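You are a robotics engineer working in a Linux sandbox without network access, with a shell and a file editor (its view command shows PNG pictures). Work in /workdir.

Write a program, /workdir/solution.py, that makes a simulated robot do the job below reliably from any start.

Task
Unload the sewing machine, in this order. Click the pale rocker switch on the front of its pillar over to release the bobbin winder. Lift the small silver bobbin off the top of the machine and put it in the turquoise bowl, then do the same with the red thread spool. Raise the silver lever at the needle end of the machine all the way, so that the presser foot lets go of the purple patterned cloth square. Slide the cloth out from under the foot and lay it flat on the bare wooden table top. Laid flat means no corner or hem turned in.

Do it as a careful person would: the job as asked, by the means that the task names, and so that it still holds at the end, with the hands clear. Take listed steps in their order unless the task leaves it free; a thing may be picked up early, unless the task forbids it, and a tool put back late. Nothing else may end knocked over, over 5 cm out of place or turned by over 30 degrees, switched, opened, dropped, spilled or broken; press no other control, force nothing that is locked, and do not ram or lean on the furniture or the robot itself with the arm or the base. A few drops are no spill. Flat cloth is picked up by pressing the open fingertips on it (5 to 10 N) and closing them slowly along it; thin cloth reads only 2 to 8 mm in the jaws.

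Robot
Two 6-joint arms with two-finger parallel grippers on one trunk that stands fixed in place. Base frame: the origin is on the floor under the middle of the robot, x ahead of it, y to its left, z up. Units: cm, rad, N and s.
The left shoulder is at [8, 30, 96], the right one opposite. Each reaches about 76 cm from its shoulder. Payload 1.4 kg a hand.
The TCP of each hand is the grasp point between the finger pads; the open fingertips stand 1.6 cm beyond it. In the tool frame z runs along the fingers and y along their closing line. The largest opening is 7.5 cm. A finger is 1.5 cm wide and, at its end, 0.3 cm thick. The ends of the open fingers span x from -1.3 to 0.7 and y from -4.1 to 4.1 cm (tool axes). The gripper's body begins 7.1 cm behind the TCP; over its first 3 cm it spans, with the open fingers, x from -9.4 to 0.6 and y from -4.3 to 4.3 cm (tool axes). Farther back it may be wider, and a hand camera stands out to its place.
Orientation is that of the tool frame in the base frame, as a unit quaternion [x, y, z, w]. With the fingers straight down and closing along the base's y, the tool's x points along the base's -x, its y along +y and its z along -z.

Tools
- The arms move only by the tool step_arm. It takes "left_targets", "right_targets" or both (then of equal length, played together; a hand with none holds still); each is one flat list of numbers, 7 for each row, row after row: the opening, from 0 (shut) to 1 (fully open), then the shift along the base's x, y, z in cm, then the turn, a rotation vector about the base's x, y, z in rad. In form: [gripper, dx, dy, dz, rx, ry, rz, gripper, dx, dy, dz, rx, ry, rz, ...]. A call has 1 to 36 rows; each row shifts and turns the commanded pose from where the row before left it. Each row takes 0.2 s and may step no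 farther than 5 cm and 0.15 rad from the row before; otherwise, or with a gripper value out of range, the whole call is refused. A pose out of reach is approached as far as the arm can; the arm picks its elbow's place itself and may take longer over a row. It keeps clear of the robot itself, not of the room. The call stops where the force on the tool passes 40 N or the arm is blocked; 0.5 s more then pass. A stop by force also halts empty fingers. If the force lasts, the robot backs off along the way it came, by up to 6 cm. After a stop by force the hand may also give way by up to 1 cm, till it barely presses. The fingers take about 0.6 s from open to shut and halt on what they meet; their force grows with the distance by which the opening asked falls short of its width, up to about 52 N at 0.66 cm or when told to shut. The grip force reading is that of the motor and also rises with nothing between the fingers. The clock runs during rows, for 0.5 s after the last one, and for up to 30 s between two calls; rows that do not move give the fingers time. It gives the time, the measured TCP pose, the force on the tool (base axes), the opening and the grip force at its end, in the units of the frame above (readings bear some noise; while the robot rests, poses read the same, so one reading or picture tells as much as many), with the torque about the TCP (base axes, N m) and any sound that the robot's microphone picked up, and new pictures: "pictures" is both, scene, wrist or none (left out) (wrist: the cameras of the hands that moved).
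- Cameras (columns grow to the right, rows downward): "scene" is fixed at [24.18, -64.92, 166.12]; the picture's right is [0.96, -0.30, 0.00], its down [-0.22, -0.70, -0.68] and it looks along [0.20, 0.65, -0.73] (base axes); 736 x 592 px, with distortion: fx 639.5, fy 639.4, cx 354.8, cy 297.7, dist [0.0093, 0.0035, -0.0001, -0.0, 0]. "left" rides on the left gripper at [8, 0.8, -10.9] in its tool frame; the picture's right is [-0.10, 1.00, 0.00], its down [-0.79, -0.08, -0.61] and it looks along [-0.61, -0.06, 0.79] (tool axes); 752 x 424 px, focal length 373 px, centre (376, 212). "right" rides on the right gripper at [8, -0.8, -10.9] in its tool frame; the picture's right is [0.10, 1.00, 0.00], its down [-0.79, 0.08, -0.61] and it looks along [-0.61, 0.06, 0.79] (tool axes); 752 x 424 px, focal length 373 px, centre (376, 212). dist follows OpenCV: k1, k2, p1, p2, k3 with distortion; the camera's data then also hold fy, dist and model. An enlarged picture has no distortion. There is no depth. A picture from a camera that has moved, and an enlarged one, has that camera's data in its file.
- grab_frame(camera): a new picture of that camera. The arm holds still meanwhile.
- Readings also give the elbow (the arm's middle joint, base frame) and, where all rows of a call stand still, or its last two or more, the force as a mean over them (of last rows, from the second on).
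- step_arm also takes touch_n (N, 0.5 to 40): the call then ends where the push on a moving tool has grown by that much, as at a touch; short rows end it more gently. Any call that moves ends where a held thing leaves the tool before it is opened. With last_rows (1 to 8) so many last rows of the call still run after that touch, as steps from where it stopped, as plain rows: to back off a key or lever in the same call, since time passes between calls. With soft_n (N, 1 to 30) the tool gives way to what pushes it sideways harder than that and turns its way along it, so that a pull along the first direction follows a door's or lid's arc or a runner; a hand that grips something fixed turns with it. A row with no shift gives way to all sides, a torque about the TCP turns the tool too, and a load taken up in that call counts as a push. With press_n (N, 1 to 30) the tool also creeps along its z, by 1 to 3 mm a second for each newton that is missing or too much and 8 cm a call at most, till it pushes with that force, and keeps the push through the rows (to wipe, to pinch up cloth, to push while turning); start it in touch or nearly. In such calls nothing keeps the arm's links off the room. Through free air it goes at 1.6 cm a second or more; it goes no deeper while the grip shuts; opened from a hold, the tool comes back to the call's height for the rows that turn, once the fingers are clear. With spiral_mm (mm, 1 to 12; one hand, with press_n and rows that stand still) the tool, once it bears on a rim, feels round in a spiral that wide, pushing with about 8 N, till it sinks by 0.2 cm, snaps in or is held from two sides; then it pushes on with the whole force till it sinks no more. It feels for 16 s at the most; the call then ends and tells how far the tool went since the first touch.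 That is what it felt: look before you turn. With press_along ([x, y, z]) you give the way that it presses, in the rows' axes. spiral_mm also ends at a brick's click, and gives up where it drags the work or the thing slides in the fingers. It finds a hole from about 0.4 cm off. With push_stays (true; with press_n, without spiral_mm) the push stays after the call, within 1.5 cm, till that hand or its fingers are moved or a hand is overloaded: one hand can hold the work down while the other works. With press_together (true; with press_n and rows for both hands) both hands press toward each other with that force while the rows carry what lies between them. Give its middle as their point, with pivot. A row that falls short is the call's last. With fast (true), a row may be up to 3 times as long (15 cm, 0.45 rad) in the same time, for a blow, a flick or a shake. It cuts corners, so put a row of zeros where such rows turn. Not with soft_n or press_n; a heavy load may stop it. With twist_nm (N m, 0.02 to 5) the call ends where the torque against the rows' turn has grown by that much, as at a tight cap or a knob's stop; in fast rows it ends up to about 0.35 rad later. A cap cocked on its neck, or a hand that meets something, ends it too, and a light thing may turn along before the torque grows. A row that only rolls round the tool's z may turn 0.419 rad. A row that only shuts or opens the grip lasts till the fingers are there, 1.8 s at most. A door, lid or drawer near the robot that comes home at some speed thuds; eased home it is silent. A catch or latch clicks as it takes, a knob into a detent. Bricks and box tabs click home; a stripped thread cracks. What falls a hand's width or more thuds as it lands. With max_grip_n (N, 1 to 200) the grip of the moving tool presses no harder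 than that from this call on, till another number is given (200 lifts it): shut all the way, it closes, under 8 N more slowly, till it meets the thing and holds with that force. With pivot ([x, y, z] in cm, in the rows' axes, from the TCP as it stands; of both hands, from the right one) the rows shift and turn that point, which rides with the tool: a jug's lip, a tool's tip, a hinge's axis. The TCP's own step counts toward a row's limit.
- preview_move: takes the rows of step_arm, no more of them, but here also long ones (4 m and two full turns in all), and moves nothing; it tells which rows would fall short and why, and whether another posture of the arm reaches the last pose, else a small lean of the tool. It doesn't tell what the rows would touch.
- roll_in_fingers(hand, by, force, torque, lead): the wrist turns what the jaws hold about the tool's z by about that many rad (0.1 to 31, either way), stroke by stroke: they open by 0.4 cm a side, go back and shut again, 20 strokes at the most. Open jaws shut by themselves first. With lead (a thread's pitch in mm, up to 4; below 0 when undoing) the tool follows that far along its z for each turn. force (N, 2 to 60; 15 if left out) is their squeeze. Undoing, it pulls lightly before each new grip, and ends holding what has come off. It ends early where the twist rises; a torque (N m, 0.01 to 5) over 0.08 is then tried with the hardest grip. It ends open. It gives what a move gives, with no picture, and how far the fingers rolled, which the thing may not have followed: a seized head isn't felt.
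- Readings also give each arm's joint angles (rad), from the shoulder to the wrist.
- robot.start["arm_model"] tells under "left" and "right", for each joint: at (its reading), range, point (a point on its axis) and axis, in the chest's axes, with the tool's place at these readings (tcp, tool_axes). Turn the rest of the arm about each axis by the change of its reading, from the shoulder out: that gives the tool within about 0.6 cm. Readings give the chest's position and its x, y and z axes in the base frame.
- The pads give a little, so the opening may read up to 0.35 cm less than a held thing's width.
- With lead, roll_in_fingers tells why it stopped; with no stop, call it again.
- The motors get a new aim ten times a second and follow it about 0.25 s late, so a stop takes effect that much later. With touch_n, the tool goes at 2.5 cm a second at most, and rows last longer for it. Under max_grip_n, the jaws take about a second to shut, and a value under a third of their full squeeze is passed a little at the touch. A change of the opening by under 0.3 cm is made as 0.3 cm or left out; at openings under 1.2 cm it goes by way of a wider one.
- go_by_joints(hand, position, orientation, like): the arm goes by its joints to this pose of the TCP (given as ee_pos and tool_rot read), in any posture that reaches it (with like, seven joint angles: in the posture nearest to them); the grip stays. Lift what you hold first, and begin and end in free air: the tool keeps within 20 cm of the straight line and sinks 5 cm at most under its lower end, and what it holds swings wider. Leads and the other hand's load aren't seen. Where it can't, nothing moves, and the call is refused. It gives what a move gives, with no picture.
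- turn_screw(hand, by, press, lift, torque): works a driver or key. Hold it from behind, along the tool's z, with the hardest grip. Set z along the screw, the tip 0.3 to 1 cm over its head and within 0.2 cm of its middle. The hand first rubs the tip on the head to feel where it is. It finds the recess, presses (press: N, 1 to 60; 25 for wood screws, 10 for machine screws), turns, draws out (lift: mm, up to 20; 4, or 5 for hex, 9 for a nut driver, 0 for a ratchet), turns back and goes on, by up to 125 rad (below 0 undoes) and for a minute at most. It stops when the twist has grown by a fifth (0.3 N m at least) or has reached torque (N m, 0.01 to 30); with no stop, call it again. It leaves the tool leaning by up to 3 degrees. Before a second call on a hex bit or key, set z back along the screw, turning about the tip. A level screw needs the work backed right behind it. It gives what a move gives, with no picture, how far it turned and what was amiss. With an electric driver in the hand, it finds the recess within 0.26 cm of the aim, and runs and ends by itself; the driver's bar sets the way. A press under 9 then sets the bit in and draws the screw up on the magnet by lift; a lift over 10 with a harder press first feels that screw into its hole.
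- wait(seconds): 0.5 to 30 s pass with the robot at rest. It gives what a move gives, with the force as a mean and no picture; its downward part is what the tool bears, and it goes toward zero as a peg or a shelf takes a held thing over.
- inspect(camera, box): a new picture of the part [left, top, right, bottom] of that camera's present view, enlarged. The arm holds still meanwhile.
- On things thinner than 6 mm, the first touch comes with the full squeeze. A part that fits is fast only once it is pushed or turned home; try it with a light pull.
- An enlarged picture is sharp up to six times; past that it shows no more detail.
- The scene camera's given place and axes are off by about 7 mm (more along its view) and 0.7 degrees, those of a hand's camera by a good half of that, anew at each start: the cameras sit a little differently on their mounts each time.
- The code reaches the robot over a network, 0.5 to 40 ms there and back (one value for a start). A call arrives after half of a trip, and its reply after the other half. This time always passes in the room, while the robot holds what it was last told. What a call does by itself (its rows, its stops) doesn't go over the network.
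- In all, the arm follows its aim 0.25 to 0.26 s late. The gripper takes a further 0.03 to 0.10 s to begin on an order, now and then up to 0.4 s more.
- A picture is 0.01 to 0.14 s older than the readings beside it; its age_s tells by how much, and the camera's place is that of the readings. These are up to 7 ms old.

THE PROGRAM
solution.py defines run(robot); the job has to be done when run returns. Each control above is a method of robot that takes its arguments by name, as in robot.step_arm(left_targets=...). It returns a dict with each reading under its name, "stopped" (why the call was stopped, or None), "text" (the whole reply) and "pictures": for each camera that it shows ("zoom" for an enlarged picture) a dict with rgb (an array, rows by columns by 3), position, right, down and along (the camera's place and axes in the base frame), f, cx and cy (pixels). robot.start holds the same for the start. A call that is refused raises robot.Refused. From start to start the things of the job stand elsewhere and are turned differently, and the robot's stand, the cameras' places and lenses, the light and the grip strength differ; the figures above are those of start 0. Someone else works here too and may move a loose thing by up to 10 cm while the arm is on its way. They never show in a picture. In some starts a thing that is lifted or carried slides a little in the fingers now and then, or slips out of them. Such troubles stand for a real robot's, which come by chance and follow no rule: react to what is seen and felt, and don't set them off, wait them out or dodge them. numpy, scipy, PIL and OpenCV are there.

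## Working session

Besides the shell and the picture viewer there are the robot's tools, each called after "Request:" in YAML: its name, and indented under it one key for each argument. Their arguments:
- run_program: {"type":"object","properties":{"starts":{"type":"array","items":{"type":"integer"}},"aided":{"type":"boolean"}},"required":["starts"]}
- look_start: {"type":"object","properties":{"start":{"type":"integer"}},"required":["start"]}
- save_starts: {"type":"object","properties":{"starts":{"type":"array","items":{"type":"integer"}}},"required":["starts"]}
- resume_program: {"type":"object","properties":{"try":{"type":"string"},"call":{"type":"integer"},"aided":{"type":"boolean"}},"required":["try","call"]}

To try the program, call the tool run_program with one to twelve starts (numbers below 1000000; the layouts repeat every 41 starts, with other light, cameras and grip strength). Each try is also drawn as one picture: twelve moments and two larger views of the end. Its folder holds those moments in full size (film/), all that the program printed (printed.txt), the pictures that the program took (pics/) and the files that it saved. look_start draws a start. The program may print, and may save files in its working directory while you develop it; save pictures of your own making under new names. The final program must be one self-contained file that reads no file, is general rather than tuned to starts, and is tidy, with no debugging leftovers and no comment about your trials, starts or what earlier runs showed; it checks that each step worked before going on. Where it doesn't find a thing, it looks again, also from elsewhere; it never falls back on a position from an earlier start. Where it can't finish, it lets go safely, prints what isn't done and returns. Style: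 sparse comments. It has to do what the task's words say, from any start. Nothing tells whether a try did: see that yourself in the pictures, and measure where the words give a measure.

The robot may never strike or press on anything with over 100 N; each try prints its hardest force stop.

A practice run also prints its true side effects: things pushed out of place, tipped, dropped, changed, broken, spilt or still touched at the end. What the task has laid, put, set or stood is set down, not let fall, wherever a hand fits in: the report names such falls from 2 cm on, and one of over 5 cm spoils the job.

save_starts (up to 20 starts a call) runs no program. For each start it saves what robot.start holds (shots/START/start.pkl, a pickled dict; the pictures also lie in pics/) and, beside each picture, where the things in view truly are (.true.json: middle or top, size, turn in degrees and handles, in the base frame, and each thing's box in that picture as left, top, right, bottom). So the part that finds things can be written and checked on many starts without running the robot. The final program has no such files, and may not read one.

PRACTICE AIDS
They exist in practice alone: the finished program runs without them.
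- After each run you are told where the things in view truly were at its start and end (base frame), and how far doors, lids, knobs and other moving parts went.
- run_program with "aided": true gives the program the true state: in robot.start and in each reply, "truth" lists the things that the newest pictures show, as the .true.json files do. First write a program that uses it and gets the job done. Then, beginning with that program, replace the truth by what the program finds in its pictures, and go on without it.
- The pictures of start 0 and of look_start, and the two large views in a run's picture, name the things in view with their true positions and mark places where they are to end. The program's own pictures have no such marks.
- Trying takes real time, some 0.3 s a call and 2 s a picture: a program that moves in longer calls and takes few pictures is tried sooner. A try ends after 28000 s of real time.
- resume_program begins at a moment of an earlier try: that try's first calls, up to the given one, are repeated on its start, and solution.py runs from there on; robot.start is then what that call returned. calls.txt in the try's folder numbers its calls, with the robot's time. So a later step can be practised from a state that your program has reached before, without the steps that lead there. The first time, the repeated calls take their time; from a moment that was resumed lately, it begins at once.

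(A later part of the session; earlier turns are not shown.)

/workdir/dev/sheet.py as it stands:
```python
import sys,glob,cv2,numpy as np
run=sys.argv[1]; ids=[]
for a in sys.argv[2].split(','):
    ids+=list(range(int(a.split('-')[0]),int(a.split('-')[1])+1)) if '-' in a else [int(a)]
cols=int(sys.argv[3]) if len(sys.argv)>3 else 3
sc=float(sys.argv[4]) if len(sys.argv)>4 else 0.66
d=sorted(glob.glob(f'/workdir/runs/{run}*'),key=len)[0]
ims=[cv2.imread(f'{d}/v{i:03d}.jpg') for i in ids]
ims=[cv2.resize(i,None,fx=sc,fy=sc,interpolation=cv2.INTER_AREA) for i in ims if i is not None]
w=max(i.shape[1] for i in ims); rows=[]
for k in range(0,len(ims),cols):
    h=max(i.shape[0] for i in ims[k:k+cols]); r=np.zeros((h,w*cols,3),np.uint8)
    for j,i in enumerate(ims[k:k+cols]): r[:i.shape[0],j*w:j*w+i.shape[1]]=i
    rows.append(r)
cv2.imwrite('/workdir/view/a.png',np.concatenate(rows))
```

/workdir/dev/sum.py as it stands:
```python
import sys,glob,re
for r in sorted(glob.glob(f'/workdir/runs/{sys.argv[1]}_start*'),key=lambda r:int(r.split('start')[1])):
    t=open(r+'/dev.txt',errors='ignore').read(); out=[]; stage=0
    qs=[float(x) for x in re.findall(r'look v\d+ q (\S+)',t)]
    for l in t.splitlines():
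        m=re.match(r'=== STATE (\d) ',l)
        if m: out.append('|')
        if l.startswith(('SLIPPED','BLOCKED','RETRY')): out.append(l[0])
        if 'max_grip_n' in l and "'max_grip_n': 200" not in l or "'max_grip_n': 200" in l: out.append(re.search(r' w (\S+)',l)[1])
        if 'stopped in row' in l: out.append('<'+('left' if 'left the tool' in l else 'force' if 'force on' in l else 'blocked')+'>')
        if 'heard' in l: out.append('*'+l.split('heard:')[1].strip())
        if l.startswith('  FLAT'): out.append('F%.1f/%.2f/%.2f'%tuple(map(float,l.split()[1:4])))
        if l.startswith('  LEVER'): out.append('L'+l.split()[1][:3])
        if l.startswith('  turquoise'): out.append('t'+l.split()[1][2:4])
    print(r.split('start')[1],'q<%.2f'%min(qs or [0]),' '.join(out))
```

Request:
run_program:
  starts: [100,101,102,103,104,105,106,107,108,109]

```text
start 100: the program ran to its end; ended at 193 s after 132 calls; force stops 0; side effects: none; picture: runs/037_start100/film.png
truly, at the start (base frame, cm): bobbin winder clutch middle [62.8, -15.0, 95.0], turned to 16.0 degrees (shut 0.0, open 16.0); bobbin middle [66.8, -13.1, 101.2], turned -135.0 degrees; turquoise bowl middle [44.5, -19.3, 78.5], turned -142.0 degrees; red thread spool middle [61.5, -7.8, 102.4], turned -135.0 degrees; unsewn pot holder middle [48.2, 3.2, 81.8], its own corners [[38.8, 3.6, 81.9], [47.7, -5.6, 81.8], [57.2, 2.8, 81.8], [48.4, 12.0, 81.8]], 100% lying open; mending table top [33.2, 21.9, 76.0], turned -45.0 degrees; iron heat dial middle [37.8, 35.7, 83.9], turned to 0.0 degrees (shut 0.0, open 270.0); iron middle [36.8, 36.8, 83.6], turned -45.0 degrees; blue thread spool middle [63.6, -35.4, 78.2], turned -135.0 degrees; stitch length knob middle [62.4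, -15.4, 89.0], turned to 0.0 degrees (shut 0.0, open 180.0); presser foot middle [49.2, 5.4, 83.7], slid to 1.2 (shut 0.0, open 1.2); iron cord middle [25.3, 59.9, 80.9]; sewing machine middle [58.0, -4.2, 88.7], turned -45.0 degrees; thread tension knob middle [45.7, 2.6, 94.5], turned to 0.0 degrees (shut 0.0, open 240.0); sewing machine flywheel middle [70.4, -16.6, 96.5], turned to -0.0 degrees (shut 0.0, open 360.0); thread drawer middle [62.5, -23.8, 62.8], slid to 0.0 (shut 0.0, open 32.8)
truly, at the end (base frame, cm): bobbin winder clutch middle [62.8, -15.0, 95.1], turned to 0.0 degrees (shut 0.0, open 16.0); bobbin middle [44.9, -18.6, 77.4], turned -69.0 degrees; turquoise bowl middle [44.5, -19.3, 78.5], turned -141.0 degrees; red thread spool middle [43.5, -19.8, 79.0], turned -87.0 degrees; presser foot lever middle [45.8, 9.7, 92.0], turned to 0.0 degrees (shut 0.0, open 50.0); unsewn pot holder middle [30.2, 15.1, 76.4], its own corners [[22.7, 20.8, 76.3], [24.7, 8.6, 76.3], [37.3, 9.6, 76.3], [35.1, 22.0, 76.3]], 100% lying open; mending table top [33.2, 21.9, 76.0], turned -45.0 degrees; iron heat dial middle [37.8, 35.7, 83.9], turned to 0.0 degrees (shut 0.0, open 270.0); iron middle [36.8, 36.8, 83.6], turned -45.0 degrees; iron cord middle [25.3, 59.9, 80.9]; thread tension knob middle [45.7, 2.6, 94.5], turned to 0.0 degrees (shut 0.0, open 240.0); presser foot middle [49.2, 5.4, 84.9], slid to 0.0 (shut 0.0, open 1.2); creased tea towel middle [-5.4, 47.9, 77.5], its own corners [[-27.4, 51.4, 77.5], [-3.7, 27.7, 77.5], [14.7, 43.7, 77.5], [-9.1, 67.4, 77.5]], 100% lying open
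truly, parts that move: bobbin winder clutch turns from 0 (shut) to 16 (open) degrees: 16 at the start, -0 to 16 on the way, 0 at the end; iron heat dial turns from 0 (shut) to 270 (open) degrees: 0 at the start, 0 to 0 on the way, 0 at the end; stitch length knob turns from 0 (shut) to 180 (open) degrees: 0 at the start, 0 to 0 on the way, 0 at the end; presser foot slides from 0 (shut) to 12 (open) mm: 12 at the start, 0 to 12 on the way, 0 at the end; thread tension knob turns from 0 (shut) to 240 (open) degrees: 0 at the start, 0 to 0 on the way, 0 at the end; sewing machine flywheel turns from 0 (shut) to 360 (open) degrees: -0 at the start, -0 to -0 on the way, 0 at the end; thread drawer slides from 0 (shut) to 328 (open) mm: 0 at the start, 0 to 0 on the way, 0 at the end; sewing machine crank turns from 0 (shut) to 360 (open) degrees: -0 at the start, -0 to -0 on the way, 0 at the end

start 101: the program ran to its end; ended at 238 s after 157 calls; force stops 0; side effects: none; picture: runs/037_start101/film.png
truly, at the start (base frame, cm): bobbin winder clutch middle [62.8, -15.0, 95.0], turned to 16.0 degrees (shut 0.0, open 16.0); bobbin middle [66.8, -13.1, 101.2], turned -135.0 degrees; turquoise bowl middle [44.1, -19.2, 78.5], turned -91.0 degrees; red thread spool middle [61.5, -7.8, 102.4], turned -135.0 degrees; presser foot lever middle [46.3, 9.1, 90.3], turned to 50.0 degrees (shut 0.0, open 50.0); unsewn pot holder middle [48.2, 3.2, 81.8], its own corners [[38.8, 3.6, 81.9], [47.7, -5.6, 81.8], [57.2, 2.8, 81.8], [48.4, 12.0, 81.8]], 100% lying open; mending table top [33.2, 21.9, 76.0], turned -45.0 degrees; iron heat dial middle [37.8, 35.7, 83.9], turned to 0.0 degrees (shut 0.0, open 270.0); iron middle [36.8, 36.8, 83.6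], turned -45.0 degrees; blue thread spool middle [63.6, -35.4, 78.2], turned -135.0 degrees; stitch length knob middle [62.4, -15.4, 89.0], turned to 0.0 degrees (shut 0.0, open 180.0); iron cord middle [25.3, 59.9, 80.9]; presser foot middle [49.2, 5.4, 83.7], slid to 1.2 (shut 0.0, open 1.2); sewing machine middle [58.0, -4.2, 88.7], turned -45.0 degrees; thread tension knob middle [45.7, 2.6, 94.5], turned to 0.0 degrees (shut 0.0, open 240.0); sewing machine flywheel middle [70.4, -16.6, 96.5], turned to -0.0 degrees (shut 0.0, open 360.0)
truly, at the end (base frame, cm): bobbin winder clutch middle [62.8, -15.0, 95.1], turned to 0.0 degrees (shut 0.0, open 16.0); bobbin middle [45.0, -18.8, 77.4], turned -75.0 degrees; turquoise bowl middle [44.1, -19.2, 78.5], turned -91.0 degrees; red thread spool middle [43.2, -19.1, 79.0], turned -135.0 degrees; presser foot lever middle [45.8, 9.7, 92.0], turned to 0.0 degrees (shut 0.0, open 50.0); unsewn pot holder middle [31.3, 14.8, 76.4], its own corners [[22.7, 18.2, 76.3], [27.9, 7.0, 76.3], [39.7, 11.5, 76.3], [33.8, 22.8, 76.3]], 100% lying open; mending table top [33.2, 21.9, 76.0], turned -45.0 degrees; iron heat dial middle [37.8, 35.7, 83.9], turned to 0.0 degrees (shut 0.0, open 270.0); iron middle [36.8, 36.8, 83.6], turned -45.0 degrees; iron plug middle [27.4, 67.0, 99.0], turned -45.0 degrees; iron cord middle [25.3, 59.9, 80.9]; thread tension knob middle [45.7, 2.6, 94.5], turned to 0.0 degrees (shut 0.0, open 240.0); presser foot middle [49.2, 5.4, 84.9], slid to 0.0 (shut 0.0, open 1.2)
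truly, parts that move: bobbin winder clutch turns from 0 (shut) to 16 (open) degrees: 16 at the start, -0 to 16 on the way, 0 at the end; presser foot lever turns from 0 (shut) to 50 (open) degrees: 50 at the start, -0 to 50 on the way, 0 at the end; iron heat dial turns from 0 (shut) to 270 (open) degrees: 0 at the start, 0 to 0 on the way, 0 at the end; stitch length knob turns from 0 (shut) to 180 (open) degrees: 0 at the start, 0 to 0 on the way, 0 at the end; presser foot slides from 0 (shut) to 12 (open) mm: 12 at the start, 0 to 12 on the way, 0 at the end; thread tension knob turns from 0 (shut) to 240 (open) degrees: 0 at the start, 0 to 0 on the way, 0 at the end; sewing machine flywheel turns from 0 (shut) to 360 (open) degrees: -0 at the start, -0 to -0 on the way, 0 at the end; thread drawer slides from 0 (shut) to 328 (open) mm: 0 at the start, 0 to 0 on the way, 0 at the end

start 102: the program ran to its end; ended at 198 s after 137 calls; force stops 0; side effects: none; picture: runs/037_start102/film.png
truly, at the start (base frame, cm): bobbin winder clutch middle [69.9, -15.0, 95.0], turned to 16.0 degrees (shut 0.0, open 16.0); bobbin middle [73.9, -13.1, 101.2], turned -135.0 degrees; turquoise bowl middle [57.1, -23.5, 78.5], turned -48.0 degrees; red thread spool middle [68.6, -7.8, 102.4], turned -135.0 degrees; presser foot lever middle [53.4, 9.1, 90.3], turned to 50.0 degrees (shut 0.0, open 50.0); unsewn pot holder middle [55.2, 3.2, 81.8], its own corners [[45.9, 3.6, 81.9], [54.7, -5.6, 81.8], [64.3, 2.8, 81.8], [55.5, 12.0, 81.8]], 100% lying open; mending table top [40.3, 21.9, 76.0], turned -45.0 degrees; iron heat dial middle [44.9, 35.7, 83.9], turned to 0.0 degrees (shut 0.0, open 270.0); iron middle [43.8, 36.8, 83.6], turned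 -45.0 degrees; presser foot middle [56.3, 5.4, 83.7], slid to 1.2 (shut 0.0, open 1.2); thread tension knob middle [52.8, 2.6, 94.5], turned to 0.0 degrees (shut 0.0, open 240.0); iron cord middle [32.4, 59.9, 80.9]; blue thread spool middle [70.7, -35.4, 78.2], turned -135.0 degrees; stitch length knob middle [69.4, -15.4, 89.0], turned to 0.0 degrees (shut 0.0, open 180.0); sewing machine middle [65.1, -4.2, 88.7], turned -45.0 degrees; thread drawer middle [69.6, -23.8, 62.8], slid to 0.0 (shut 0.0, open 32.8)
truly, at the end (base frame, cm): bobbin winder clutch middle [69.9, -15.0, 95.1], turned to 0.0 degrees (shut 0.0, open 16.0); turquoise bowl middle [57.1, -23.5, 78.5], turned -48.0 degrees; red thread spool middle [56.3, -23.4, 79.0], turned -138.0 degrees; presser foot lever middle [52.8, 9.7, 92.0], turned to 0.0 degrees (shut 0.0, open 50.0); unsewn pot holder middle [37.2, 16.1, 76.4], its own corners [[29.6, 21.1, 76.7], [32.4, 8.8, 76.3], [44.7, 11.1, 76.3], [41.8, 23.3, 76.3]], 100% lying open; mending table top [40.3, 21.9, 76.0], turned -45.0 degrees; iron heat dial middle [44.9, 35.7, 83.9], turned to 0.0 degrees (shut 0.0, open 270.0); iron middle [43.8, 36.8, 83.6], turned -45.0 degrees; iron cord middle [32.4, 59.9, 80.9]; creased tea towel middle [1.6, 47.9, 77.5], its own corners [[-20.4, 51.4, 77.5], [3.3, 27.7, 77.5], [21.7, 43.7, 77.5], [-2.0, 67.4, 77.5]], 100% lying open; table ironing board middle [1.4, 48.1, 76.7], turned -45.0 degrees; thread tension knob middle [52.8, 2.6, 94.5], turned to 0.0 degrees (shut 0.0, open 240.0)
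truly, parts that move: bobbin winder clutch turns from 0 (shut) to 16 (open) degrees: 16 at the start, 0 to 16 on the way, 0 at the end; presser foot lever turns from 0 (shut) to 50 (open) degrees: 50 at the start, -0 to 50 on the way, 0 at the end; iron heat dial turns from 0 (shut) to 270 (open) degrees: 0 at the start, 0 to 0 on the way, 0 at the end; presser foot slides from 0 (shut) to 12 (open) mm: 12 at the start, -0 to 12 on the way, 0 at the end; thread tension knob turns from 0 (shut) to 240 (open) degrees: 0 at the start, 0 to 0 on the way, 0 at the end; stitch length knob turns from 0 (shut) to 180 (open) degrees: 0 at the start, 0 to 0 on the way, 0 at the end; thread drawer slides from 0 (shut) to 328 (open) mm: 0 at the start, 0 to 0 on the way, 0 at the end; sewing machine flywheel turns from 0 (shut) to 360 (open) degrees: -0 at the start, -0 to -0 on the way, 0 at the end

start 103: the program ran to its end; ended at 155 s after 116 calls; force stops 0; side effects: none; picture: runs/037_start103/film.png
truly, at the start (base frame, cm): bobbin winder clutch middle [62.8, -15.0, 95.0], turned to 16.0 degrees (shut 0.0, open 16.0); bobbin middle [66.8, -13.1, 101.2], turned -135.0 degrees; turquoise bowl middle [47.7, -21.1, 78.5], turned 29.0 degrees; red thread spool middle [61.5, -7.8, 102.4], turned -135.0 degrees; presser foot lever middle [46.3, 9.1, 90.3], turned to 50.0 degrees (shut 0.0, open 50.0); unsewn pot holder middle [48.2, 3.2, 81.8], its own corners [[38.8, 3.6, 81.9], [47.7, -5.6, 81.8], [57.2, 2.8, 81.8], [48.4, 12.0, 81.8]], 100% lying open; mending table top [33.2, 21.9, 76.0], turned -45.0 degrees; iron heat dial middle [37.8, 35.7, 83.9], turned to 0.0 degrees (shut 0.0, open 270.0); iron middle [36.8, 36.8, 83.6], turned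 -45.0 degrees; blue thread spool middle [63.6, -35.4, 78.2], turned -135.0 degrees; stitch length knob middle [62.4, -15.4, 89.0], turned to 0.0 degrees (shut 0.0, open 180.0); iron cord middle [25.3, 59.9, 80.9]; presser foot middle [49.2, 5.4, 83.7], slid to 1.2 (shut 0.0, open 1.2); thread tension knob middle [45.7, 2.6, 94.5], turned to 0.0 degrees (shut 0.0, open 240.0); sewing machine middle [58.0, -4.2, 88.7], turned -45.0 degrees; sewing machine flywheel middle [70.4, -16.6, 96.5], turned to -0.0 degrees (shut 0.0, open 360.0)
truly, at the end (base frame, cm): bobbin winder clutch middle [62.8, -15.0, 95.1], turned to 0.0 degrees (shut 0.0, open 16.0); bobbin middle [48.4, -21.0, 77.4], turned -78.0 degrees; turquoise bowl middle [47.7, -21.1, 78.5], turned 29.0 degrees; red thread spool middle [46.7, -21.2, 79.0], turned -129.0 degrees; presser foot lever middle [45.8, 9.7, 92.0], turned to 0.0 degrees (shut 0.0, open 50.0); unsewn pot holder middle [48.2, 3.2, 81.8], its own corners [[38.8, 3.6, 81.9], [47.7, -5.6, 81.8], [57.2, 2.8, 81.8], [48.4, 12.0, 81.8]], 100% lying open; mending table top [33.2, 21.9, 76.0], turned -45.0 degrees; thread tension knob middle [45.7, 2.6, 94.5], turned to 0.0 degrees (shut 0.0, open 240.0); presser foot middle [49.2, 5.4, 84.9], slid to 0.0 (shut 0.0, open 1.2); sewing machine middle [58.0, -4.2, 88.7], turned -45.0 degrees; stitch length knob middle [62.4, -15.4, 89.0], turned to 0.0 degrees (shut 0.0, open 180.0); iron heat dial middle [37.8, 35.7, 83.9], turned to 0.0 degrees (shut 0.0, open 270.0); iron middle [36.8, 36.8, 83.6], turned -45.0 degrees; sewing machine flywheel middle [70.4, -16.6, 96.5], turned to 0.0 degrees (shut 0.0, open 360.0)
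truly, parts that move: bobbin winder clutch turns from 0 (shut) to 16 (open) degrees: 16 at the start, -0 to 16 on the way, 0 at the end; presser foot lever turns from 0 (shut) to 50 (open) degrees: 50 at the start, -0 to 50 on the way, 0 at the end; iron heat dial turns from 0 (shut) to 270 (open) degrees: 0 at the start, 0 to 0 on the way, 0 at the end; stitch length knob turns from 0 (shut) to 180 (open) degrees: 0 at the start, 0 to 0 on the way, 0 at the end; presser foot slides from 0 (shut) to 12 (open) mm: 12 at the start, -0 to 12 on the way, 0 at the end; thread tension knob turns from 0 (shut) to 240 (open) degrees: 0 at the start, 0 to 0 on the way, 0 at the end; sewing machine flywheel turns from 0 (shut) to 360 (open) degrees: -0 at the start, -0 to -0 on the way, 0 at the end; thread drawer slides from 0 (shut) to 328 (open) mm: 0 at the start, 0 to 0 on the way, 0 at the end
Could not lay the cloth on the table: the cloth is not to be seen.
Not done: lay the cloth on the table.

start 104: the program ran to its end; ended at 187 s after 128 calls; force stops 0; side effects: none; picture: runs/037_start104/film.png
truly, at the start (base frame, cm): bobbin winder clutch middle [62.8, -15.0, 95.0], turned to 16.0 degrees (shut 0.0, open 16.0); bobbin middle [66.8, -13.1, 101.2], turned -135.0 degrees; turquoise bowl middle [55.9, -28.3, 78.5], turned 48.0 degrees; red thread spool middle [61.5, -7.8, 102.4], turned -135.0 degrees; unsewn pot holder middle [48.2, 3.2, 81.8], its own corners [[38.8, 3.6, 81.9], [47.7, -5.6, 81.8], [57.2, 2.8, 81.8], [48.4, 12.0, 81.8]], 100% lying open; mending table top [33.2, 21.9, 76.0], turned -45.0 degrees; iron heat dial middle [37.8, 35.7, 83.9], turned to 0.0 degrees (shut 0.0, open 270.0); iron middle [36.8,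 36.8, 83.6], turned -45.0 degrees; blue thread spool middle [63.6, -35.4, 78.2], turned -135.0 degrees; stitch length knob middle [62.4, -15.4, 89.0], turned to 0.0 degrees (shut 0.0, open 180.0); presser foot middle [49.2, 5.4, 83.7], slid to 1.2 (shut 0.0, open 1.2); iron cord middle [25.3, 59.9, 80.9]; thread tension knob middle [45.7, 2.6, 94.5], turned to 0.0 degrees (shut 0.0, open 240.0); sewing machine middle [58.0, -4.2, 88.7], turned -45.0 degrees; sewing machine flywheel middle [70.4, -16.6, 96.5], turned to -0.0 degrees (shut 0.0, open 360.0); thread drawer middle [62.5, -23.8, 62.8], slid to 0.0 (shut 0.0, open 32.8)
truly, at the end (base frame, cm): bobbin winder clutch middle [62.8, -15.0, 95.1], turned to 0.0 degrees (shut 0.0, open 16.0); bobbin middle [55.9, -26.5, 77.4], turned -87.0 degrees; turquoise bowl middle [55.9, -28.3, 78.5], turned 48.0 degrees; red thread spool middle [55.9, -28.8, 77.9], turned -86.0 degrees; presser foot lever middle [45.8, 9.7, 92.0], turned to 0.0 degrees (shut 0.0, open 50.0); unsewn pot holder middle [30.5, 15.6, 76.4], its own corners [[22.4, 20.3, 76.6], [26.1, 8.1, 76.3], [38.4, 11.1, 76.3], [34.7, 23.1, 76.3]], 100% lying open; mending table top [33.2, 21.9, 76.0], turned -45.0 degrees; iron heat dial middle [37.8, 35.7, 83.9], turned to 0.0 degrees (shut 0.0, open 270.0); iron middle [36.8, 36.8, 83.6], turned -45.0 degrees; iron cord middle [25.3, 59.9, 80.9]; thread tension knob middle [45.7, 2.6, 94.5], turned to 0.0 degrees (shut 0.0, open 240.0); presser foot middle [49.2, 5.4, 84.9], slid to 0.0 (shut 0.0, open 1.2)
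truly, parts that move: bobbin winder clutch turns from 0 (shut) to 16 (open) degrees: 16 at the start, -0 to 16 on the way, 0 at the end; iron heat dial turns from 0 (shut) to 270 (open) degrees: 0 at the start, 0 to 0 on the way, 0 at the end; stitch length knob turns from 0 (shut) to 180 (open) degrees: 0 at the start, 0 to 0 on the way, 0 at the end; presser foot slides from 0 (shut) to 12 (open) mm: 12 at the start, 0 to 12 on the way, 0 at the end; thread tension knob turns from 0 (shut) to 240 (open) degrees: 0 at the start, 0 to 0 on the way, 0 at the end; sewing machine flywheel turns from 0 (shut) to 360 (open) degrees: -0 at the start, -0 to -0 on the way, -0 at the end; thread drawer slides from 0 (shut) to 328 (open) mm: 0 at the start, 0 to 0 on the way, 0 at the end; sewing machine crank turns from 0 (shut) to 360 (open) degrees: -0 at the start, -0 to -0 on the way, -0 at the end

start 105: the program ran to its end; ended at 209 s after 138 calls; force stops 0; side effects: none; picture: runs/037_start105/film.png
truly, at the start (base frame, cm): bobbin winder clutch middle [58.8, -30.0, 95.0], turned to 16.0 degrees (shut 0.0, open 16.0); bobbin middle [63.0, -31.5, 101.2], turned -180.0 degrees; turquoise bowl middle [44.0, -27.6, 78.5], turned -78.0 degrees; red thread spool middle [63.0, -24.0, 102.4], turned -180.0 degrees; presser foot lever middle [64.2, -1.3, 90.3], turned to 50.0 degrees (shut 0.0, open 50.0); unsewn pot holder middle [61.4, -6.8, 81.8], its own corners [[55.0, 0.1, 81.9], [54.7, -12.7, 81.8], [67.4, -13.5, 81.8], [67.7, -0.7, 81.8]], 100% lying open; mending table top [64.0, 17.0, 76.0], turned -90.0 degrees; blue thread spool middle [45.0, -45.0, 78.2], turned -180.0 degrees; sewing machine flywheel middle [63.0, -36.5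, 96.5], turned to -0.0 degrees (shut 0.0, open 360.0); sewing machine middle [63.0, -19.0, 88.7], turned -90.0 degrees; sewing machine crank middle [63.0, -43.0, 91.2], turned to -0.0 degrees (shut 0.0, open 360.0); thread drawer middle [52.4, -36.0, 62.8], slid to 0.0 (shut 0.0, open 32.8); thread tension knob middle [59.2, -5.5, 94.5], turned to 0.0 degrees (shut 0.0, open 240.0); presser foot middle [63.6, -6.0, 83.7], slid to 1.2 (shut 0.0, open 1.2); creased tea towel middle [55.0, 62.7, 77.5], its own corners [[42.0, 80.8, 77.5], [42.0, 47.2, 77.5], [66.2, 45.5, 77.5], [66.3, 79.1, 77.5]], 100% lying open; iron heat dial middle [77.0, 23.5, 83.9], turned to 0.0 degrees (shut 0.0, open 270.0)
truly, at the end (base frame, cm): bobbin winder clutch middle [58.8, -30.0, 95.1], turned to 0.0 degrees (shut 0.0, open 16.0); bobbin middle [44.6, -27.8, 77.4], turned -88.0 degrees; turquoise bowl middle [44.0, -27.6, 78.5], turned -78.0 degrees; red thread spool middle [42.7, -27.7, 79.0], turned -177.0 degrees; presser foot lever middle [64.2, -0.5, 92.0], turned to 0.0 degrees (shut 0.0, open 50.0); unsewn pot holder middle [57.9, 13.5, 76.4], its own corners [[55.3, 22.4, 76.5], [49.4, 11.3, 76.3], [60.1, 4.8, 76.4], [66.2, 15.9, 76.3]], 100% lying open; mending table top [64.0, 17.0, 76.0], turned -90.0 degrees; blue thread spool middle [45.0, -45.0, 78.2], turned -180.0 degrees; sewing machine crank middle [63.0, -43.0, 91.2], turned to -0.0 degrees (shut 0.0, open 360.0); sewing machine flywheel middle [63.0, -36.5, 96.5], turned to -0.0 degrees (shut 0.0, open 360.0); stitch length knob middle [58.2, -30.0, 89.0], turned to 0.0 degrees (shut 0.0, open 180.0)
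truly, parts that move: bobbin winder clutch turns from 0 (shut) to 16 (open) degrees: 16 at the start, -0 to 16 on the way, 0 at the end; presser foot lever turns from 0 (shut) to 50 (open) degrees: 50 at the start, -0 to 50 on the way, 0 at the end; sewing machine flywheel turns from 0 (shut) to 360 (open) degrees: -0 at the start, -0 to -0 on the way, -0 at the end; sewing machine crank turns from 0 (shut) to 360 (open) degrees: -0 at the start, -0 to -0 on the way, -0 at the end; thread drawer slides from 0 (shut) to 328 (open) mm: 0 at the start, 0 to 0 on the way, 0 at the end; thread tension knob turns from 0 (shut) to 240 (open) degrees: 0 at the start, 0 to 0 on the way, 0 at the end; presser foot slides from 0 (shut) to 12 (open) mm: 12 at the start, 0 to 12 on the way, 0 at the end; iron heat dial turns from 0 (shut) to 270 (open) degrees: 0 at the start, 0 to 0 on the way, 0 at the end

start 106: the program ran to its end; ended at 183 s after 125 calls; force stops 0; side effects: none; picture: runs/037_start106/film.png
truly, at the start (base frame, cm): bobbin winder clutch middle [62.8, -15.0, 95.0], turned to 16.0 degrees (shut 0.0, open 16.0); bobbin middle [66.8, -13.1, 101.2], turned -135.0 degrees; turquoise bowl middle [49.9, -24.5, 78.5], turned -140.0 degrees; red thread spool middle [61.5, -7.8, 102.4], turned -135.0 degrees; presser foot lever middle [46.3, 9.1, 90.3], turned to 50.0 degrees (shut 0.0, open 50.0); unsewn pot holder middle [48.2, 3.2, 81.8], its own corners [[38.8, 3.6, 81.9], [47.7, -5.6, 81.8], [57.2, 2.8, 81.8], [48.4, 12.0, 81.8]], 100% lying open; mending table top [33.2, 21.9, 76.0], turned -45.0 degrees; iron heat dial middle [37.8, 35.7, 83.9], turned to 0.0 degrees (shut 0.0, open 270.0); iron middle [36.8, 36.8,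 83.6], turned -45.0 degrees; blue thread spool middle [63.6, -35.4, 78.2], turned -135.0 degrees; stitch length knob middle [62.4, -15.4, 89.0], turned to 0.0 degrees (shut 0.0, open 180.0); presser foot middle [49.2, 5.4, 83.7], slid to 1.2 (shut 0.0, open 1.2); iron cord middle [25.3, 59.9, 80.9]; thread tension knob middle [45.7, 2.6, 94.5], turned to 0.0 degrees (shut 0.0, open 240.0); sewing machine middle [58.0, -4.2, 88.7], turned -45.0 degrees; sewing machine flywheel middle [70.4, -16.6, 96.5], turned to -0.0 degrees (shut 0.0, open 360.0)
truly, at the end (base frame, cm): bobbin winder clutch middle [62.8, -15.0, 95.1], turned to 0.0 degrees (shut 0.0, open 16.0); bobbin middle [49.6, -22.7, 77.4], turned -63.0 degrees; turquoise bowl middle [49.9, -24.5, 78.5], turned -140.0 degrees; red thread spool middle [50.2, -24.9, 77.9], turned -63.0 degrees; presser foot lever middle [45.8, 9.7, 92.0], turned to 0.0 degrees (shut 0.0, open 50.0); unsewn pot holder middle [31.0, 14.9, 76.4], its own corners [[23.5, 20.3, 77.1], [25.7, 8.5, 76.3], [38.3, 9.5, 76.3], [35.6, 21.9, 76.3]], 100% lying open; mending table top [33.2, 21.9, 76.0], turned -45.0 degrees; iron heat dial middle [37.8, 35.7, 83.9], turned to 0.0 degrees (shut 0.0, open 270.0); iron middle [36.8, 36.8, 83.6], turned -45.0 degrees; iron cord middle [25.3, 59.9, 80.9]; thread tension knob middle [45.7, 2.6, 94.5], turned to 0.0 degrees (shut 0.0, open 240.0)
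truly, parts that move: bobbin winder clutch turns from 0 (shut) to 16 (open) degrees: 16 at the start, -0 to 16 on the way, 0 at the end; presser foot lever turns from 0 (shut) to 50 (open) degrees: 50 at the start, -0 to 50 on the way, 0 at the end; iron heat dial turns from 0 (shut) to 270 (open) degrees: 0 at the start, 0 to 0 on the way, 0 at the end; stitch length knob turns from 0 (shut) to 180 (open) degrees: 0 at the start, 0 to 0 on the way, 0 at the end; presser foot slides from 0 (shut) to 12 (open) mm: 12 at the start, 0 to 12 on the way, 0 at the end; thread tension knob turns from 0 (shut) to 240 (open) degrees: 0 at the start, 0 to 0 on the way, 0 at the end; sewing machine flywheel turns from 0 (shut) to 360 (open) degrees: -0 at the start, -0 to -0 on the way, 0 at the end; thread drawer slides from 0 (shut) to 328 (open) mm: 0 at the start, 0 to 0 on the way, 0 at the end

start 107: the program ran to its end; ended at 175 s after 122 calls; force stops 0; side effects: none; picture: runs/037_start107/film.png
truly, at the start (base frame, cm): bobbin winder clutch middle [69.9, -15.0, 95.0], turned to 16.0 degrees (shut 0.0, open 16.0); bobbin middle [73.9, -13.1, 101.2], turned -135.0 degrees; turquoise bowl middle [52.3, -19.4, 78.5], turned -78.0 degrees; red thread spool middle [68.6, -7.8, 102.4], turned -135.0 degrees; presser foot lever middle [53.4, 9.1, 90.3], turned to 50.0 degrees (shut 0.0, open 50.0); unsewn pot holder middle [55.2, 3.2, 81.8], its own corners [[45.9, 3.6, 81.9], [54.7, -5.6, 81.8], [64.3, 2.8, 81.8], [55.5, 12.0, 81.8]], 100% lying open; mending table top [40.3, 21.9, 76.0], turned -45.0 degrees; iron heat dial middle [44.9, 35.7, 83.9], turned to 0.0 degrees (shut 0.0, open 270.0); iron middle [43.8, 36.8, 83.6], turned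 -45.0 degrees; presser foot middle [56.3, 5.4, 83.7], slid to 1.2 (shut 0.0, open 1.2); thread tension knob middle [52.8, 2.6, 94.5], turned to 0.0 degrees (shut 0.0, open 240.0); iron cord middle [32.4, 59.9, 80.9]; blue thread spool middle [70.7, -35.4, 78.2], turned -135.0 degrees; stitch length knob middle [69.4, -15.4, 89.0], turned to 0.0 degrees (shut 0.0, open 180.0); sewing machine middle [65.1, -4.2, 88.7], turned -45.0 degrees; iron plug middle [34.5, 67.0, 99.0], turned -45.0 degrees
truly, at the end (base frame, cm): bobbin winder clutch middle [69.9, -15.0, 95.1], turned to 0.0 degrees (shut 0.0, open 16.0); bobbin middle [52.5, -17.6, 77.4], turned -84.0 degrees; turquoise bowl middle [52.3, -19.4, 78.5], turned -78.0 degrees; red thread spool middle [52.4, -19.9, 77.9], turned -84.0 degrees; presser foot lever middle [52.8, 9.7, 92.0], turned to 0.0 degrees (shut 0.0, open 50.0); unsewn pot holder middle [37.2, 15.3, 76.4], its own corners [[30.0, 21.2, 76.9], [31.6, 8.8, 76.3], [44.2, 9.5, 76.3], [42.4, 22.1, 76.3]], 100% lying open; mending table top [40.3, 21.9, 76.0], turned -45.0 degrees; iron heat dial middle [44.9, 35.7, 83.9], turned to 0.0 degrees (shut 0.0, open 270.0); iron middle [43.8, 36.8, 83.6], turned -45.0 degrees; iron plug middle [34.5, 67.0, 99.0], turned -45.0 degrees; iron cord middle [32.4, 59.9, 80.9]; creased tea towel middle [1.6, 47.9, 77.5], its own corners [[-20.4, 51.4, 77.5], [3.3, 27.7, 77.5], [21.7, 43.7, 77.5], [-2.0, 67.4, 77.5]], 100% lying open; table ironing board middle [1.4, 48.1, 76.7], turned -45.0 degrees; thread tension knob middle [52.8, 2.6, 94.5], turned to 0.0 degrees (shut 0.0, open 240.0)
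truly, parts that move: bobbin winder clutch turns from 0 (shut) to 16 (open) degrees: 16 at the start, -0 to 16 on the way, 0 at the end; presser foot lever turns from 0 (shut) to 50 (open) degrees: 50 at the start, -0 to 50 on the way, 0 at the end; iron heat dial turns from 0 (shut) to 270 (open) degrees: 0 at the start, 0 to 0 on the way, 0 at the end; presser foot slides from 0 (shut) to 12 (open) mm: 12 at the start, 0 to 12 on the way, 0 at the end; thread tension knob turns from 0 (shut) to 240 (open) degrees: 0 at the start, 0 to 0 on the way, 0 at the end; stitch length knob turns from 0 (shut) to 180 (open) degrees: 0 at the start, 0 to 0 on the way, 0 at the end; sewing machine flywheel turns from 0 (shut) to 360 (open) degrees: -0 at the start, -0 to -0 on the way, 0 at the end; sewing machine crank turns from 0 (shut) to 360 (open) degrees: -0 at the start, -0 to -0 on the way, 0 at the end

start 108: the program ran to its end; ended at 209 s after 136 calls; force stops 0; side effects: none; picture: runs/037_start108/film.png
truly, at the start (base frame, cm): bobbin winder clutch middle [76.9, -22.1, 95.0], turned to 16.0 degrees (shut 0.0, open 16.0); bobbin middle [81.0, -20.2, 101.2], turned -135.0 degrees; turquoise bowl middle [61.8, -31.3, 78.5], turned 55.0 degrees; red thread spool middle [75.7, -14.8, 102.4], turned -135.0 degrees; presser foot lever middle [60.4, 2.1, 90.3], turned to 50.0 degrees (shut 0.0, open 50.0); unsewn pot holder middle [62.3, -3.8, 81.8], its own corners [[52.9, -3.5, 81.9], [61.8, -12.7, 81.8], [71.4, -4.3, 81.8], [62.5, 5.0, 81.8]], 100% lying open; mending table top [47.4, 14.8, 76.0], turned -45.0 degrees; iron heat dial middle [52.0, 28.6, 83.9], turned to 0.0 degrees (shut 0.0, open 270.0); iron middle [50.9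, 29.7, 83.6], turned -45.0 degrees; iron cord middle [39.4, 52.8, 80.9]; thread tension knob middle [59.9, -4.5, 94.5], turned to 0.0 degrees (shut 0.0, open 240.0); creased tea towel middle [8.7, 40.8, 77.5], its own corners [[-13.3, 44.4, 77.5], [10.4, 20.7, 77.5], [28.8, 36.6, 77.5], [5.0, 60.4, 77.5]], 100% lying open; table ironing board middle [8.5, 41.0, 76.7], turned -45.0 degrees; presser foot middle [63.4, -1.7, 83.7], slid to 1.2 (shut 0.0, open 1.2); stitch length knob middle [76.5, -22.5, 89.0], turned to 0.0 degrees (shut 0.0, open 180.0); sewing machine middle [72.1, -11.3, 88.7], turned -45.0 degrees
truly, at the end (base frame, cm): bobbin winder clutch middle [76.9, -22.1, 95.1], turned to 0.0 degrees (shut 0.0, open 16.0); bobbin middle [63.7, -31.0, 77.4], turned -86.0 degrees; turquoise bowl middle [61.8, -31.3, 78.5], turned 55.0 degrees; red thread spool middle [62.2, -32.6, 78.8], turned -130.0 degrees; presser foot lever middle [59.9, 2.6, 92.0], turned to 0.0 degrees (shut 0.0, open 50.0); unsewn pot holder middle [44.0, 9.3, 76.4], its own corners [[35.8, 13.6, 76.6], [39.8, 1.6, 76.3], [51.9, 5.1, 76.4], [47.9, 16.9, 76.3]], 100% lying open; mending table top [47.4, 14.8, 76.0], turned -45.0 degrees; iron plug middle [41.6, 60.0, 99.0], turned -45.0 degrees; iron heat dial middle [52.0, 28.6, 83.9], turned to 0.0 degrees (shut 0.0, open 270.0); iron cord middle [39.4, 52.8, 80.9]; creased tea towel middle [8.7, 40.8, 77.5], its own corners [[-13.3, 44.4, 77.5], [10.4, 20.7, 77.5], [28.8, 36.6, 77.5], [5.0, 60.4, 77.5]], 100% lying open; table ironing board middle [8.5, 41.0, 76.7], turned -45.0 degrees; iron middle [50.9, 29.7, 83.6], turned -45.0 degrees
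truly, parts that move: bobbin winder clutch turns from 0 (shut) to 16 (open) degrees: 16 at the start, -0 to 16 on the way, 0 at the end; presser foot lever turns from 0 (shut) to 50 (open) degrees: 50 at the start, -0 to 50 on the way, 0 at the end; iron heat dial turns from 0 (shut) to 270 (open) degrees: 0 at the start, 0 to 0 on the way, 0 at the end; thread tension knob turns from 0 (shut) to 240 (open) degrees: 0 at the start, 0 to 0 on the way, 0 at the end; presser foot slides from 0 (shut) to 12 (open) mm: 12 at the start, 0 to 12 on the way, 0 at the end; stitch length knob turns from 0 (shut) to 180 (open) degrees: 0 at the start, 0 to 0 on the way, 0 at the end; sewing machine flywheel turns from 0 (shut) to 360 (open) degrees: -0 at the start, -0 to -0 on the way, -0 at the end; sewing machine crank turns from 0 (shut) to 360 (open) degrees: -0 at the start, -0 to -0 on the way, -0 at the end

start 109: the program ran to its end; ended at 184 s after 127 calls; force stops 0; side effects: none; picture: runs/037_start109/film.png
truly, at the start (base frame, cm): bobbin winder clutch middle [69.9, -22.1, 95.0], turned to 16.0 degrees (shut 0.0, open 16.0); bobbin middle [73.9, -20.2, 101.2], turned -135.0 degrees; turquoise bowl middle [61.8, -33.9, 78.5], turned 144.0 degrees; red thread spool middle [68.6, -14.8, 102.4], turned -135.0 degrees; presser foot lever middle [53.4, 2.1, 90.3], turned to 50.0 degrees (shut 0.0, open 50.0); unsewn pot holder middle [55.2, -3.8, 81.8], its own corners [[45.9, -3.5, 81.9], [54.7, -12.7, 81.8], [64.3, -4.3, 81.8], [55.5, 5.0, 81.8]], 100% lying open; mending table top [40.3, 14.8, 76.0], turned -45.0 degrees; iron heat dial middle [44.9, 28.6, 83.9], turned to 0.0 degrees (shut 0.0, open 270.0); iron middle [43.8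, 29.7, 83.6], turned -45.0 degrees; iron cord middle [32.4, 52.8, 80.9]; thread tension knob middle [52.8, -4.5, 94.5], turned to 0.0 degrees (shut 0.0, open 240.0); stitch length knob middle [69.4, -22.5, 89.0], turned to 0.0 degrees (shut 0.0, open 180.0); iron plug middle [34.5, 60.0, 99.0], turned -45.0 degrees; sewing machine middle [65.1, -11.3, 88.7], turned -45.0 degrees; creased tea towel middle [1.6, 40.8, 77.5], its own corners [[-20.4, 44.4, 77.5], [3.3, 20.7, 77.5], [21.7, 36.6, 77.5], [-2.0, 60.4, 77.5]], 100% lying open; presser foot middle [56.3, -1.7, 83.7], slid to 1.2 (shut 0.0, open 1.2)
truly, at the end (base frame, cm): bobbin winder clutch middle [69.9, -22.1, 95.1], turned to 0.0 degrees (shut 0.0, open 16.0); bobbin middle [61.6, -34.4, 77.0], turned -163.0 degrees; turquoise bowl middle [61.8, -33.9, 78.5], turned 144.0 degrees; red thread spool middle [62.6, -33.4, 78.8], turned 51.0 degrees; presser foot lever middle [52.8, 2.6, 92.0], turned to 0.0 degrees (shut 0.0, open 50.0); unsewn pot holder middle [37.3, 9.3, 76.4], its own corners [[29.4, 13.9, 76.5], [32.8, 1.8, 76.3], [45.0, 4.7, 76.3], [41.6, 16.8, 76.3]], 100% lying open; mending table top [40.3, 14.8, 76.0], turned -45.0 degrees; iron plug middle [34.5, 60.0, 99.0], turned -45.0 degrees; iron heat dial middle [44.9, 28.6, 83.9], turned to 0.0 degrees (shut 0.0, open 270.0); iron cord middle [32.4, 52.8, 80.9]; iron middle [43.8, 29.7, 83.6], turned -45.0 degrees; creased tea towel middle [1.6, 40.8, 77.5], its own corners [[-20.4, 44.4, 77.5], [3.3, 20.7, 77.5], [21.7, 36.6, 77.5], [-2.0, 60.4, 77.5]], 100% lying open; table ironing board middle [1.4, 41.0, 76.7], turned -45.0 degrees
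truly, parts that move: bobbin winder clutch turns from 0 (shut) to 16 (open) degrees: 16 at the start, 0 to 16 on the way, 0 at the end; presser foot lever turns from 0 (shut) to 50 (open) degrees: 50 at the start, -0 to 50 on the way, 0 at the end; iron heat dial turns from 0 (shut) to 270 (open) degrees: 0 at the start, 0 to 0 on the way, 0 at the end; thread tension knob turns from 0 (shut) to 240 (open) degrees: 0 at the start, 0 to 0 on the way, 0 at the end; stitch length knob turns from 0 (shut) to 180 (open) degrees: 0 at the start, 0 to 0 on the way, 0 at the end; presser foot slides from 0 (shut) to 12 (open) mm: 12 at the start, 0 to 12 on the way, 0 at the end; sewing machine flywheel turns from 0 (shut) to 360 (open) degrees: -0 at the start, -0 to -0 on the way, 0 at the end; sewing machine crank turns from 0 (shut) to 360 (open) degrees: -0 at the start, -0 to -0 on the way, 0 at the end
```

```bash
cd /workdir; python3 dev/sum.py 037; grep -av "  err " runs/037_start103/dev.txt | awk '/STATE 6/{f=1} f{print}' | cut -c1-150 | head -30
```

```text
100 q<0.44 | | *click | 2.0 t96 t96 t90 | 2.85 t94 t95 t92 | 0.96 L0.0 | 0.37 R F0.7/0.92/1.11 |
101 q<0.56 | | *click | 1.99 t96 t96 t93 | 2.86 t95 t95 t92 | 0.98 L0.0 | 0.0 R 0.0 R 0.39 R F0.7/0.92/1.11 |
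102 q<0.55 | | *click | 2.0 t97 t96 t91 | 2.85 t94 t97 t90 | 0.99 L0.0 | 0.44 R F0.7/0.93/1.10 |
103 q<0.22 | | *click | 1.98 t94 t96 t92 | 2.87 t92 t97 t90 | 0.99 L0.0 |
104 q<0.49 | | *click | 1.98 t92 t92 t84 | 2.85 t89 t91 t83 | 0.97 L0.0 | 0.53 R F0.7/0.94/1.10 |
105 q<0.54 | | *click | 1.98 t94 t97 t91 | 2.84 t92 t93 t92 | 0.97 L0.0 | 0.5 R F0.7/0.94/1.10 |
106 q<0.54 | | *click | 2.0 t95 t94 t91 | 2.86 t93 t93 t89 | 0.97 L0.0 | 0.5 R F0.7/0.90/1.12 |
107 q<0.52 | | *click | 1.98 t94 t93 t89 | 2.86 t95 t94 t90 | 0.97 L0.0 | 0.42 R F0.7/0.93/1.10 |
108 q<0.55 | | *click | 1.93 t95 t86 t80 | 2.8 t86 t85 t82 | 0.98 L0.0 | 0.53 R F0.7/0.93/1.10 |
109 q<0.55 | | *click | 2.02 t96 t91 t84 | 2.85 t90 t82 t85 | 0.99 L0.0 | 0.42 R F0.7/0.93/1.10 |
=== STATE 6 time 137.2 2.6
t138.4 l 3 d [0. 0. 0.] 0  -> [-49.24   6.    29.83] pitch 70 w 7.49 g 0.0 F [0.78 0.21 0.7 ] 
t140.0 l 3 d [0. 0. 0.] 0  -> [-49.22   5.98  29.83] pitch 70 w 2.54 g 0.1 F [-1.2   0.21  0.2 ] 
  mount v33 q 0.77 [-0.22  0.17 -0.09] [-0.09 -0.03  0.02]
  chose (np.float64(0.26392517917554437), (-60, 75))
t143.2 l 12 d [ 11.58 -27.15  -5.79] 26  -> [-22.12  -4.99  24.37] pitch 75 w 7.49 g 0.0 F [-5.02 -0.06 -3.  ] 
t144.3 l 3 d [0. 0. 0.] 0  -> [-22.11  -4.99  24.38] pitch 75 w 7.49 g 0.1 F [-5.52 -0.27 -2.  ] 
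t145.7 l 3 d [0. 0. 0.] 0  -> [-22.09  -5.01  24.33] pitch 75 w 2.54 g 0.0 F [-4.39 -0.7  -2.8 ] 
  mount v35 q 0.65 [-0.17  0.24 -0.03] [ 0.24 -0.17  0.01]
t147.6 l 3 d [0. 0. 0.] 0  -> [-22.08  -5.04  24.32] pitch 75 w 7.49 g 0.0 F [-2.62  0.36  0.2 ] 
  look v36 q 0.36 moved [-1.47 -1.44  0.03] joints [ 0.3 -0.   0.3  0.9 -0.9 -0.8] at [-23.55  -6.48  24.35]
  chose (np.float64(0.29050143643700754), (-45, 75))
t149.4 l 5 d [-3.93 -0.56  0.04] 17  -> [-25.43  -9.58  24.04] pitch 75 w 7.49 g 0.0 F [4.32 1.2  1.6 ] 
  look v37 q 0.22 moved [0. 0. 0.] joints [ 0.3 -0.   0.3  0.9 -0.9 -0.8] at [-25.42  -9.57  24.04]
  chose (np.float64(0.3541069585908898), (-45, 85))
t151.8 l 8 d [-13.46   9.03  -4.05] 11  -> [-41.49 -12.39  20.24] pitch 85 w 7.49 g 0.1 F [2.55 1.98 1.1 ] 
  look v38 q 0.61 moved [0. 0. 0.] joints [ 0.3 -0.   0.3  0.9 -0.9 -0.8] at [-41.49 -12.38  20.24]
  chose (np.float64(0.267411771310464), (-60, 75))
t154.6 l 10 d [19.22 -7.89  3.94] 18  -> [-22.49  -5.05  24.27] pitch 76 w 7.49 g 0.1 F [-5.87 -1.19 -3.1 ] 
  look v39 q 0.43 moved [-0.01 -0.1  -0.01] joints [ 0.4 -0.1  0.3  0.9 -1.  -0.8] at [-22.49  -5.15  24.26]
```

```bash
cd /workdir && python3 dev/sheet.py 037_start103 35,36,37,38,39,40 3 0.8 && grep -av "  err " runs/037_start101/dev.txt | awk '/STATE 6/{f=1} f{print}' | grep -a -v -E "chose|mount" | sed 's/joints.*at/at/' | cut -c1-130 | head -48 | tail -43
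```

```text
t149.8 l 3 d [0. 0. 0.] 0  -> [-22.    -4.91  24.15] pitch 75 w 2.49 g 0.2 F [-3.18 -0.49 -1.1 ] 
t151.6 l 3 d [0. 0. 0.] 0  -> [-22.03  -4.94  24.2 ] pitch 75 w 7.5 g 0.0 F [-5.02 -1.47 -3.  ] 
  look v36 q 0.89 moved [ 0.96 -0.87  0.1 ] at [-21.07  -5.81  24.3 ]
  CLOTH [[-5.5, 0.6, 6.2], [-18.0, 4.7, 6.2], [-18.6, -8.0, 6.2], [-6.6, -8.2, 6.2]] sides [ 8.86 13.18 12.75 12.05] spot [-15.58 
t155.1 l 13 d [  2.08  -3.29 -13.87] 51  -> [-18.01  -6.57  10.28] pitch 25 w 4.0 g 0.1 F [-2.9  -0.63  1.9 ] 
  look v38 q 0.85 moved [-0.46 -0.37  0.01] at [-18.47  -6.93  10.28]
t156.8 l 5 d [ 2.59 -0.65 -1.72] 0  -> [-16.16  -5.7    8.57] pitch 24 w 4.0 g 0.1 F [-3.25 -0.98  1.5 ] 
t157.9 l 3 d [-0.56  0.12 -0.42] 1  -> [-16.19  -5.9    8.36] pitch 24 w 4.0 g 0.0 F [-2.69 -0.56  1.3 ] 
  look v39 q 0.75 moved [-0.09  0.05  0.01] at [-16.28  -5.84   8.38]
t159.2 l 3 d [ 0.14  0.12 -1.17] 1  -> [-16.39  -5.64   7.35] pitch 25 w 4.0 g 0.1 F [-1.13 -0.28  1.7 ] 
t160.9 l 6 d [-2.3   1.79 -3.69] 9  -> [-16.45  -5.67   6.91] pitch 26 w 4.0 g 0.3 F [-1.55  0.43  5.9 ] 
t169.7 l 14 d [0. 0. 0.] 0 {'max_grip_n': 200} -> [-16.44  -5.71   6.9 ] pitch 26 w 0.0 g 43.1 F [-0.85  0.57  4.9 ] 
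t171.4 l 6 d [ 2.35 -1.82  3.67] 9  -> [-16.25  -5.62   7.2 ] pitch 25 w 0.0 g 43.0 F [-2.05  0.08  0.4 ] 
=== STATE pinched time 141.3 171.4
t172.8 l 3 d [0. 0. 0.] 0  -> [-16.24  -5.63   7.21] pitch 25 w 4.54 g 0.1 F [ 0.28 -0.28  0.5 ] 
t174.1 l 4 d [-3.59  0.8   4.35] 1  -> [-18.9   -7.7   11.13] pitch 25 w 4.54 g 0.0 F [ 3.61  0.06 -1.7 ] 
RETRY
t177.0 l 11 d [-2.96  3.15 13.79] 51  -> [-23.22  -7.3   25.09] pitch 75 w 7.5 g 0.1 F [-4.6  -1.47 -2.1 ] 
  look v40 q 0.94 moved [ 0.12 -0.04  0.09] at [-23.06  -7.31  25.21]
  CLOTH [[-18.5, 3.7, 6.2], [-18.7, -8.5, 6.2], [-6.2, -8.3, 6.2], [-5.5, 0.9, 6.2]] sides [13.38 12.28 12.55  9.17] spot [-15.48 
t180.4 l 13 d [  4.36  -4.01 -15.05] 52  -> [-17.96  -7.33  10.22] pitch 25 w 4.0 g 0.1 F [-3.75 -1.05  1.8 ] 
  look v42 q 0.93 moved [-0.08 -0.09 -0.12] at [-18.06  -7.39  10.09]
t181.9 l 4 d [ 2.15 -0.42 -1.72] 0  -> [-16.2   -6.21   8.48] pitch 25 w 4.0 g 0.1 F [-3.25 -0.13  1.9 ] 
  look v43 q 0.80 moved [ 0.   -0.06 -0.02] at [-16.19  -6.27   8.47]
t183.2 l 3 d [-0.21  0.35 -1.37] 1  -> [-15.91  -6.28   7.57] pitch 24 w 4.0 g 0.2 F [ 0.28 -0.57  2.4 ] 
t185.0 l 6 d [-2.67  2.16 -4.34] 11  -> [-16.24  -6.4    6.86] pitch 26 w 4.0 g 0.4 F [0.92 0.49 6.3 ] 
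t190.2 l 14 d [0. 0. 0.] 0 {'max_grip_n': 200} -> [-16.23  -6.36   6.85] pitch 26 w 0.0 g 43.5 F [-0.42 -0.14  7.3 ] 
t191.9 l 6 d [ 2.76 -2.23  4.27] 11  -> [-16.03  -6.24   7.17] pitch 25 w 0.0 g 43.3 F [-2.69 -0.7   0.6 ] 
=== STATE pinched11 time 141.3 191.9
t197.9 l 3 d [0. 0. 0.] 0  -> [-15.99  -6.23   7.19] pitch 25 w 4.54 g 0.1 F [-2.69 -0.7   0.9 ] 
t199.2 l 4 d [-3.48  0.32  4.64] 1  -> [-18.16  -8.53  11.56] pitch 24 w 4.54 g 0.0 F [ 3.61  0.91 -1.3 ] 
RETRY
t202.2 l 12 d [-3.15  3.74 13.26] 52  -> [-23.3   -7.84  24.66] pitch 75 w 7.5 g 0.1 F [-5.94 -0.41 -3.4 ] 
  look v44 q 0.90 moved [0.04 0.   0.02] at [-23.24  -7.77  24.73]
  CLOTH [[-5.6, 0.9, 6.2], [-19.0, 3.2, 6.1], [-18.5, -9.0, 6.1], [-6.2, -8.2, 6.2]] sides [ 9.14 13.59 12.26 12.39] spot [-15.47 
t205.7 l 13 d [  4.7   -4.17 -14.63] 47  -> [-17.48  -7.53  10.14] pitch 30 w 4.0 g 0.2 F [-2.48 -0.21  1.3 ] 
  look v46 q 0.90 moved [-0.1  -0.08 -0.07] at [-17.58  -7.58  10.08]
t207.2 l 4 d [ 1.86 -0.24 -1.91] 0  -> [-16.14  -6.35   8.32] pitch 30 w 4.0 g 0.1 F [-3.32 -0.06  1.6 ] 
  look v47 q 0.91 moved [0.03 0.   0.01] at [-16.1   -6.34   8.34]
t208.5 l 3 d [-0.44  0.24 -1.37] 1  -> [-16.01  -6.53   7.41] pitch 30 w 4.0 g 0.1 F [-0.64  0.35  1.5 ] 
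t210.2 l 6 d [-3.22  2.49 -4.61] 12  -> [-16.3   -6.55   6.89] pitch 31 w 4.0 g 0.1 F [0.35 0.21 8.6 ] 
t213.8 l 14 d [0. 0. 0.] 0 {'max_grip_n': 200} -> [-16.29  -6.55   6.87] pitch 30 w 0.39 g 45.3 F [-2.19  0.5   8.3 ] 
t215.5 l 6 d [ 3.27 -2.53  4.57] 12  -> [-16.09  -6.5    7.24] pitch 29 w 0.39 g 45.9 F [-2.83  0.57  0.8 ] [ WARN:0@0.034] global loadsave.cpp:275 findDecoder imread_('/workdir/runs/037_start103/v040.jpg'): can't open/read file: check file path/integrity
```

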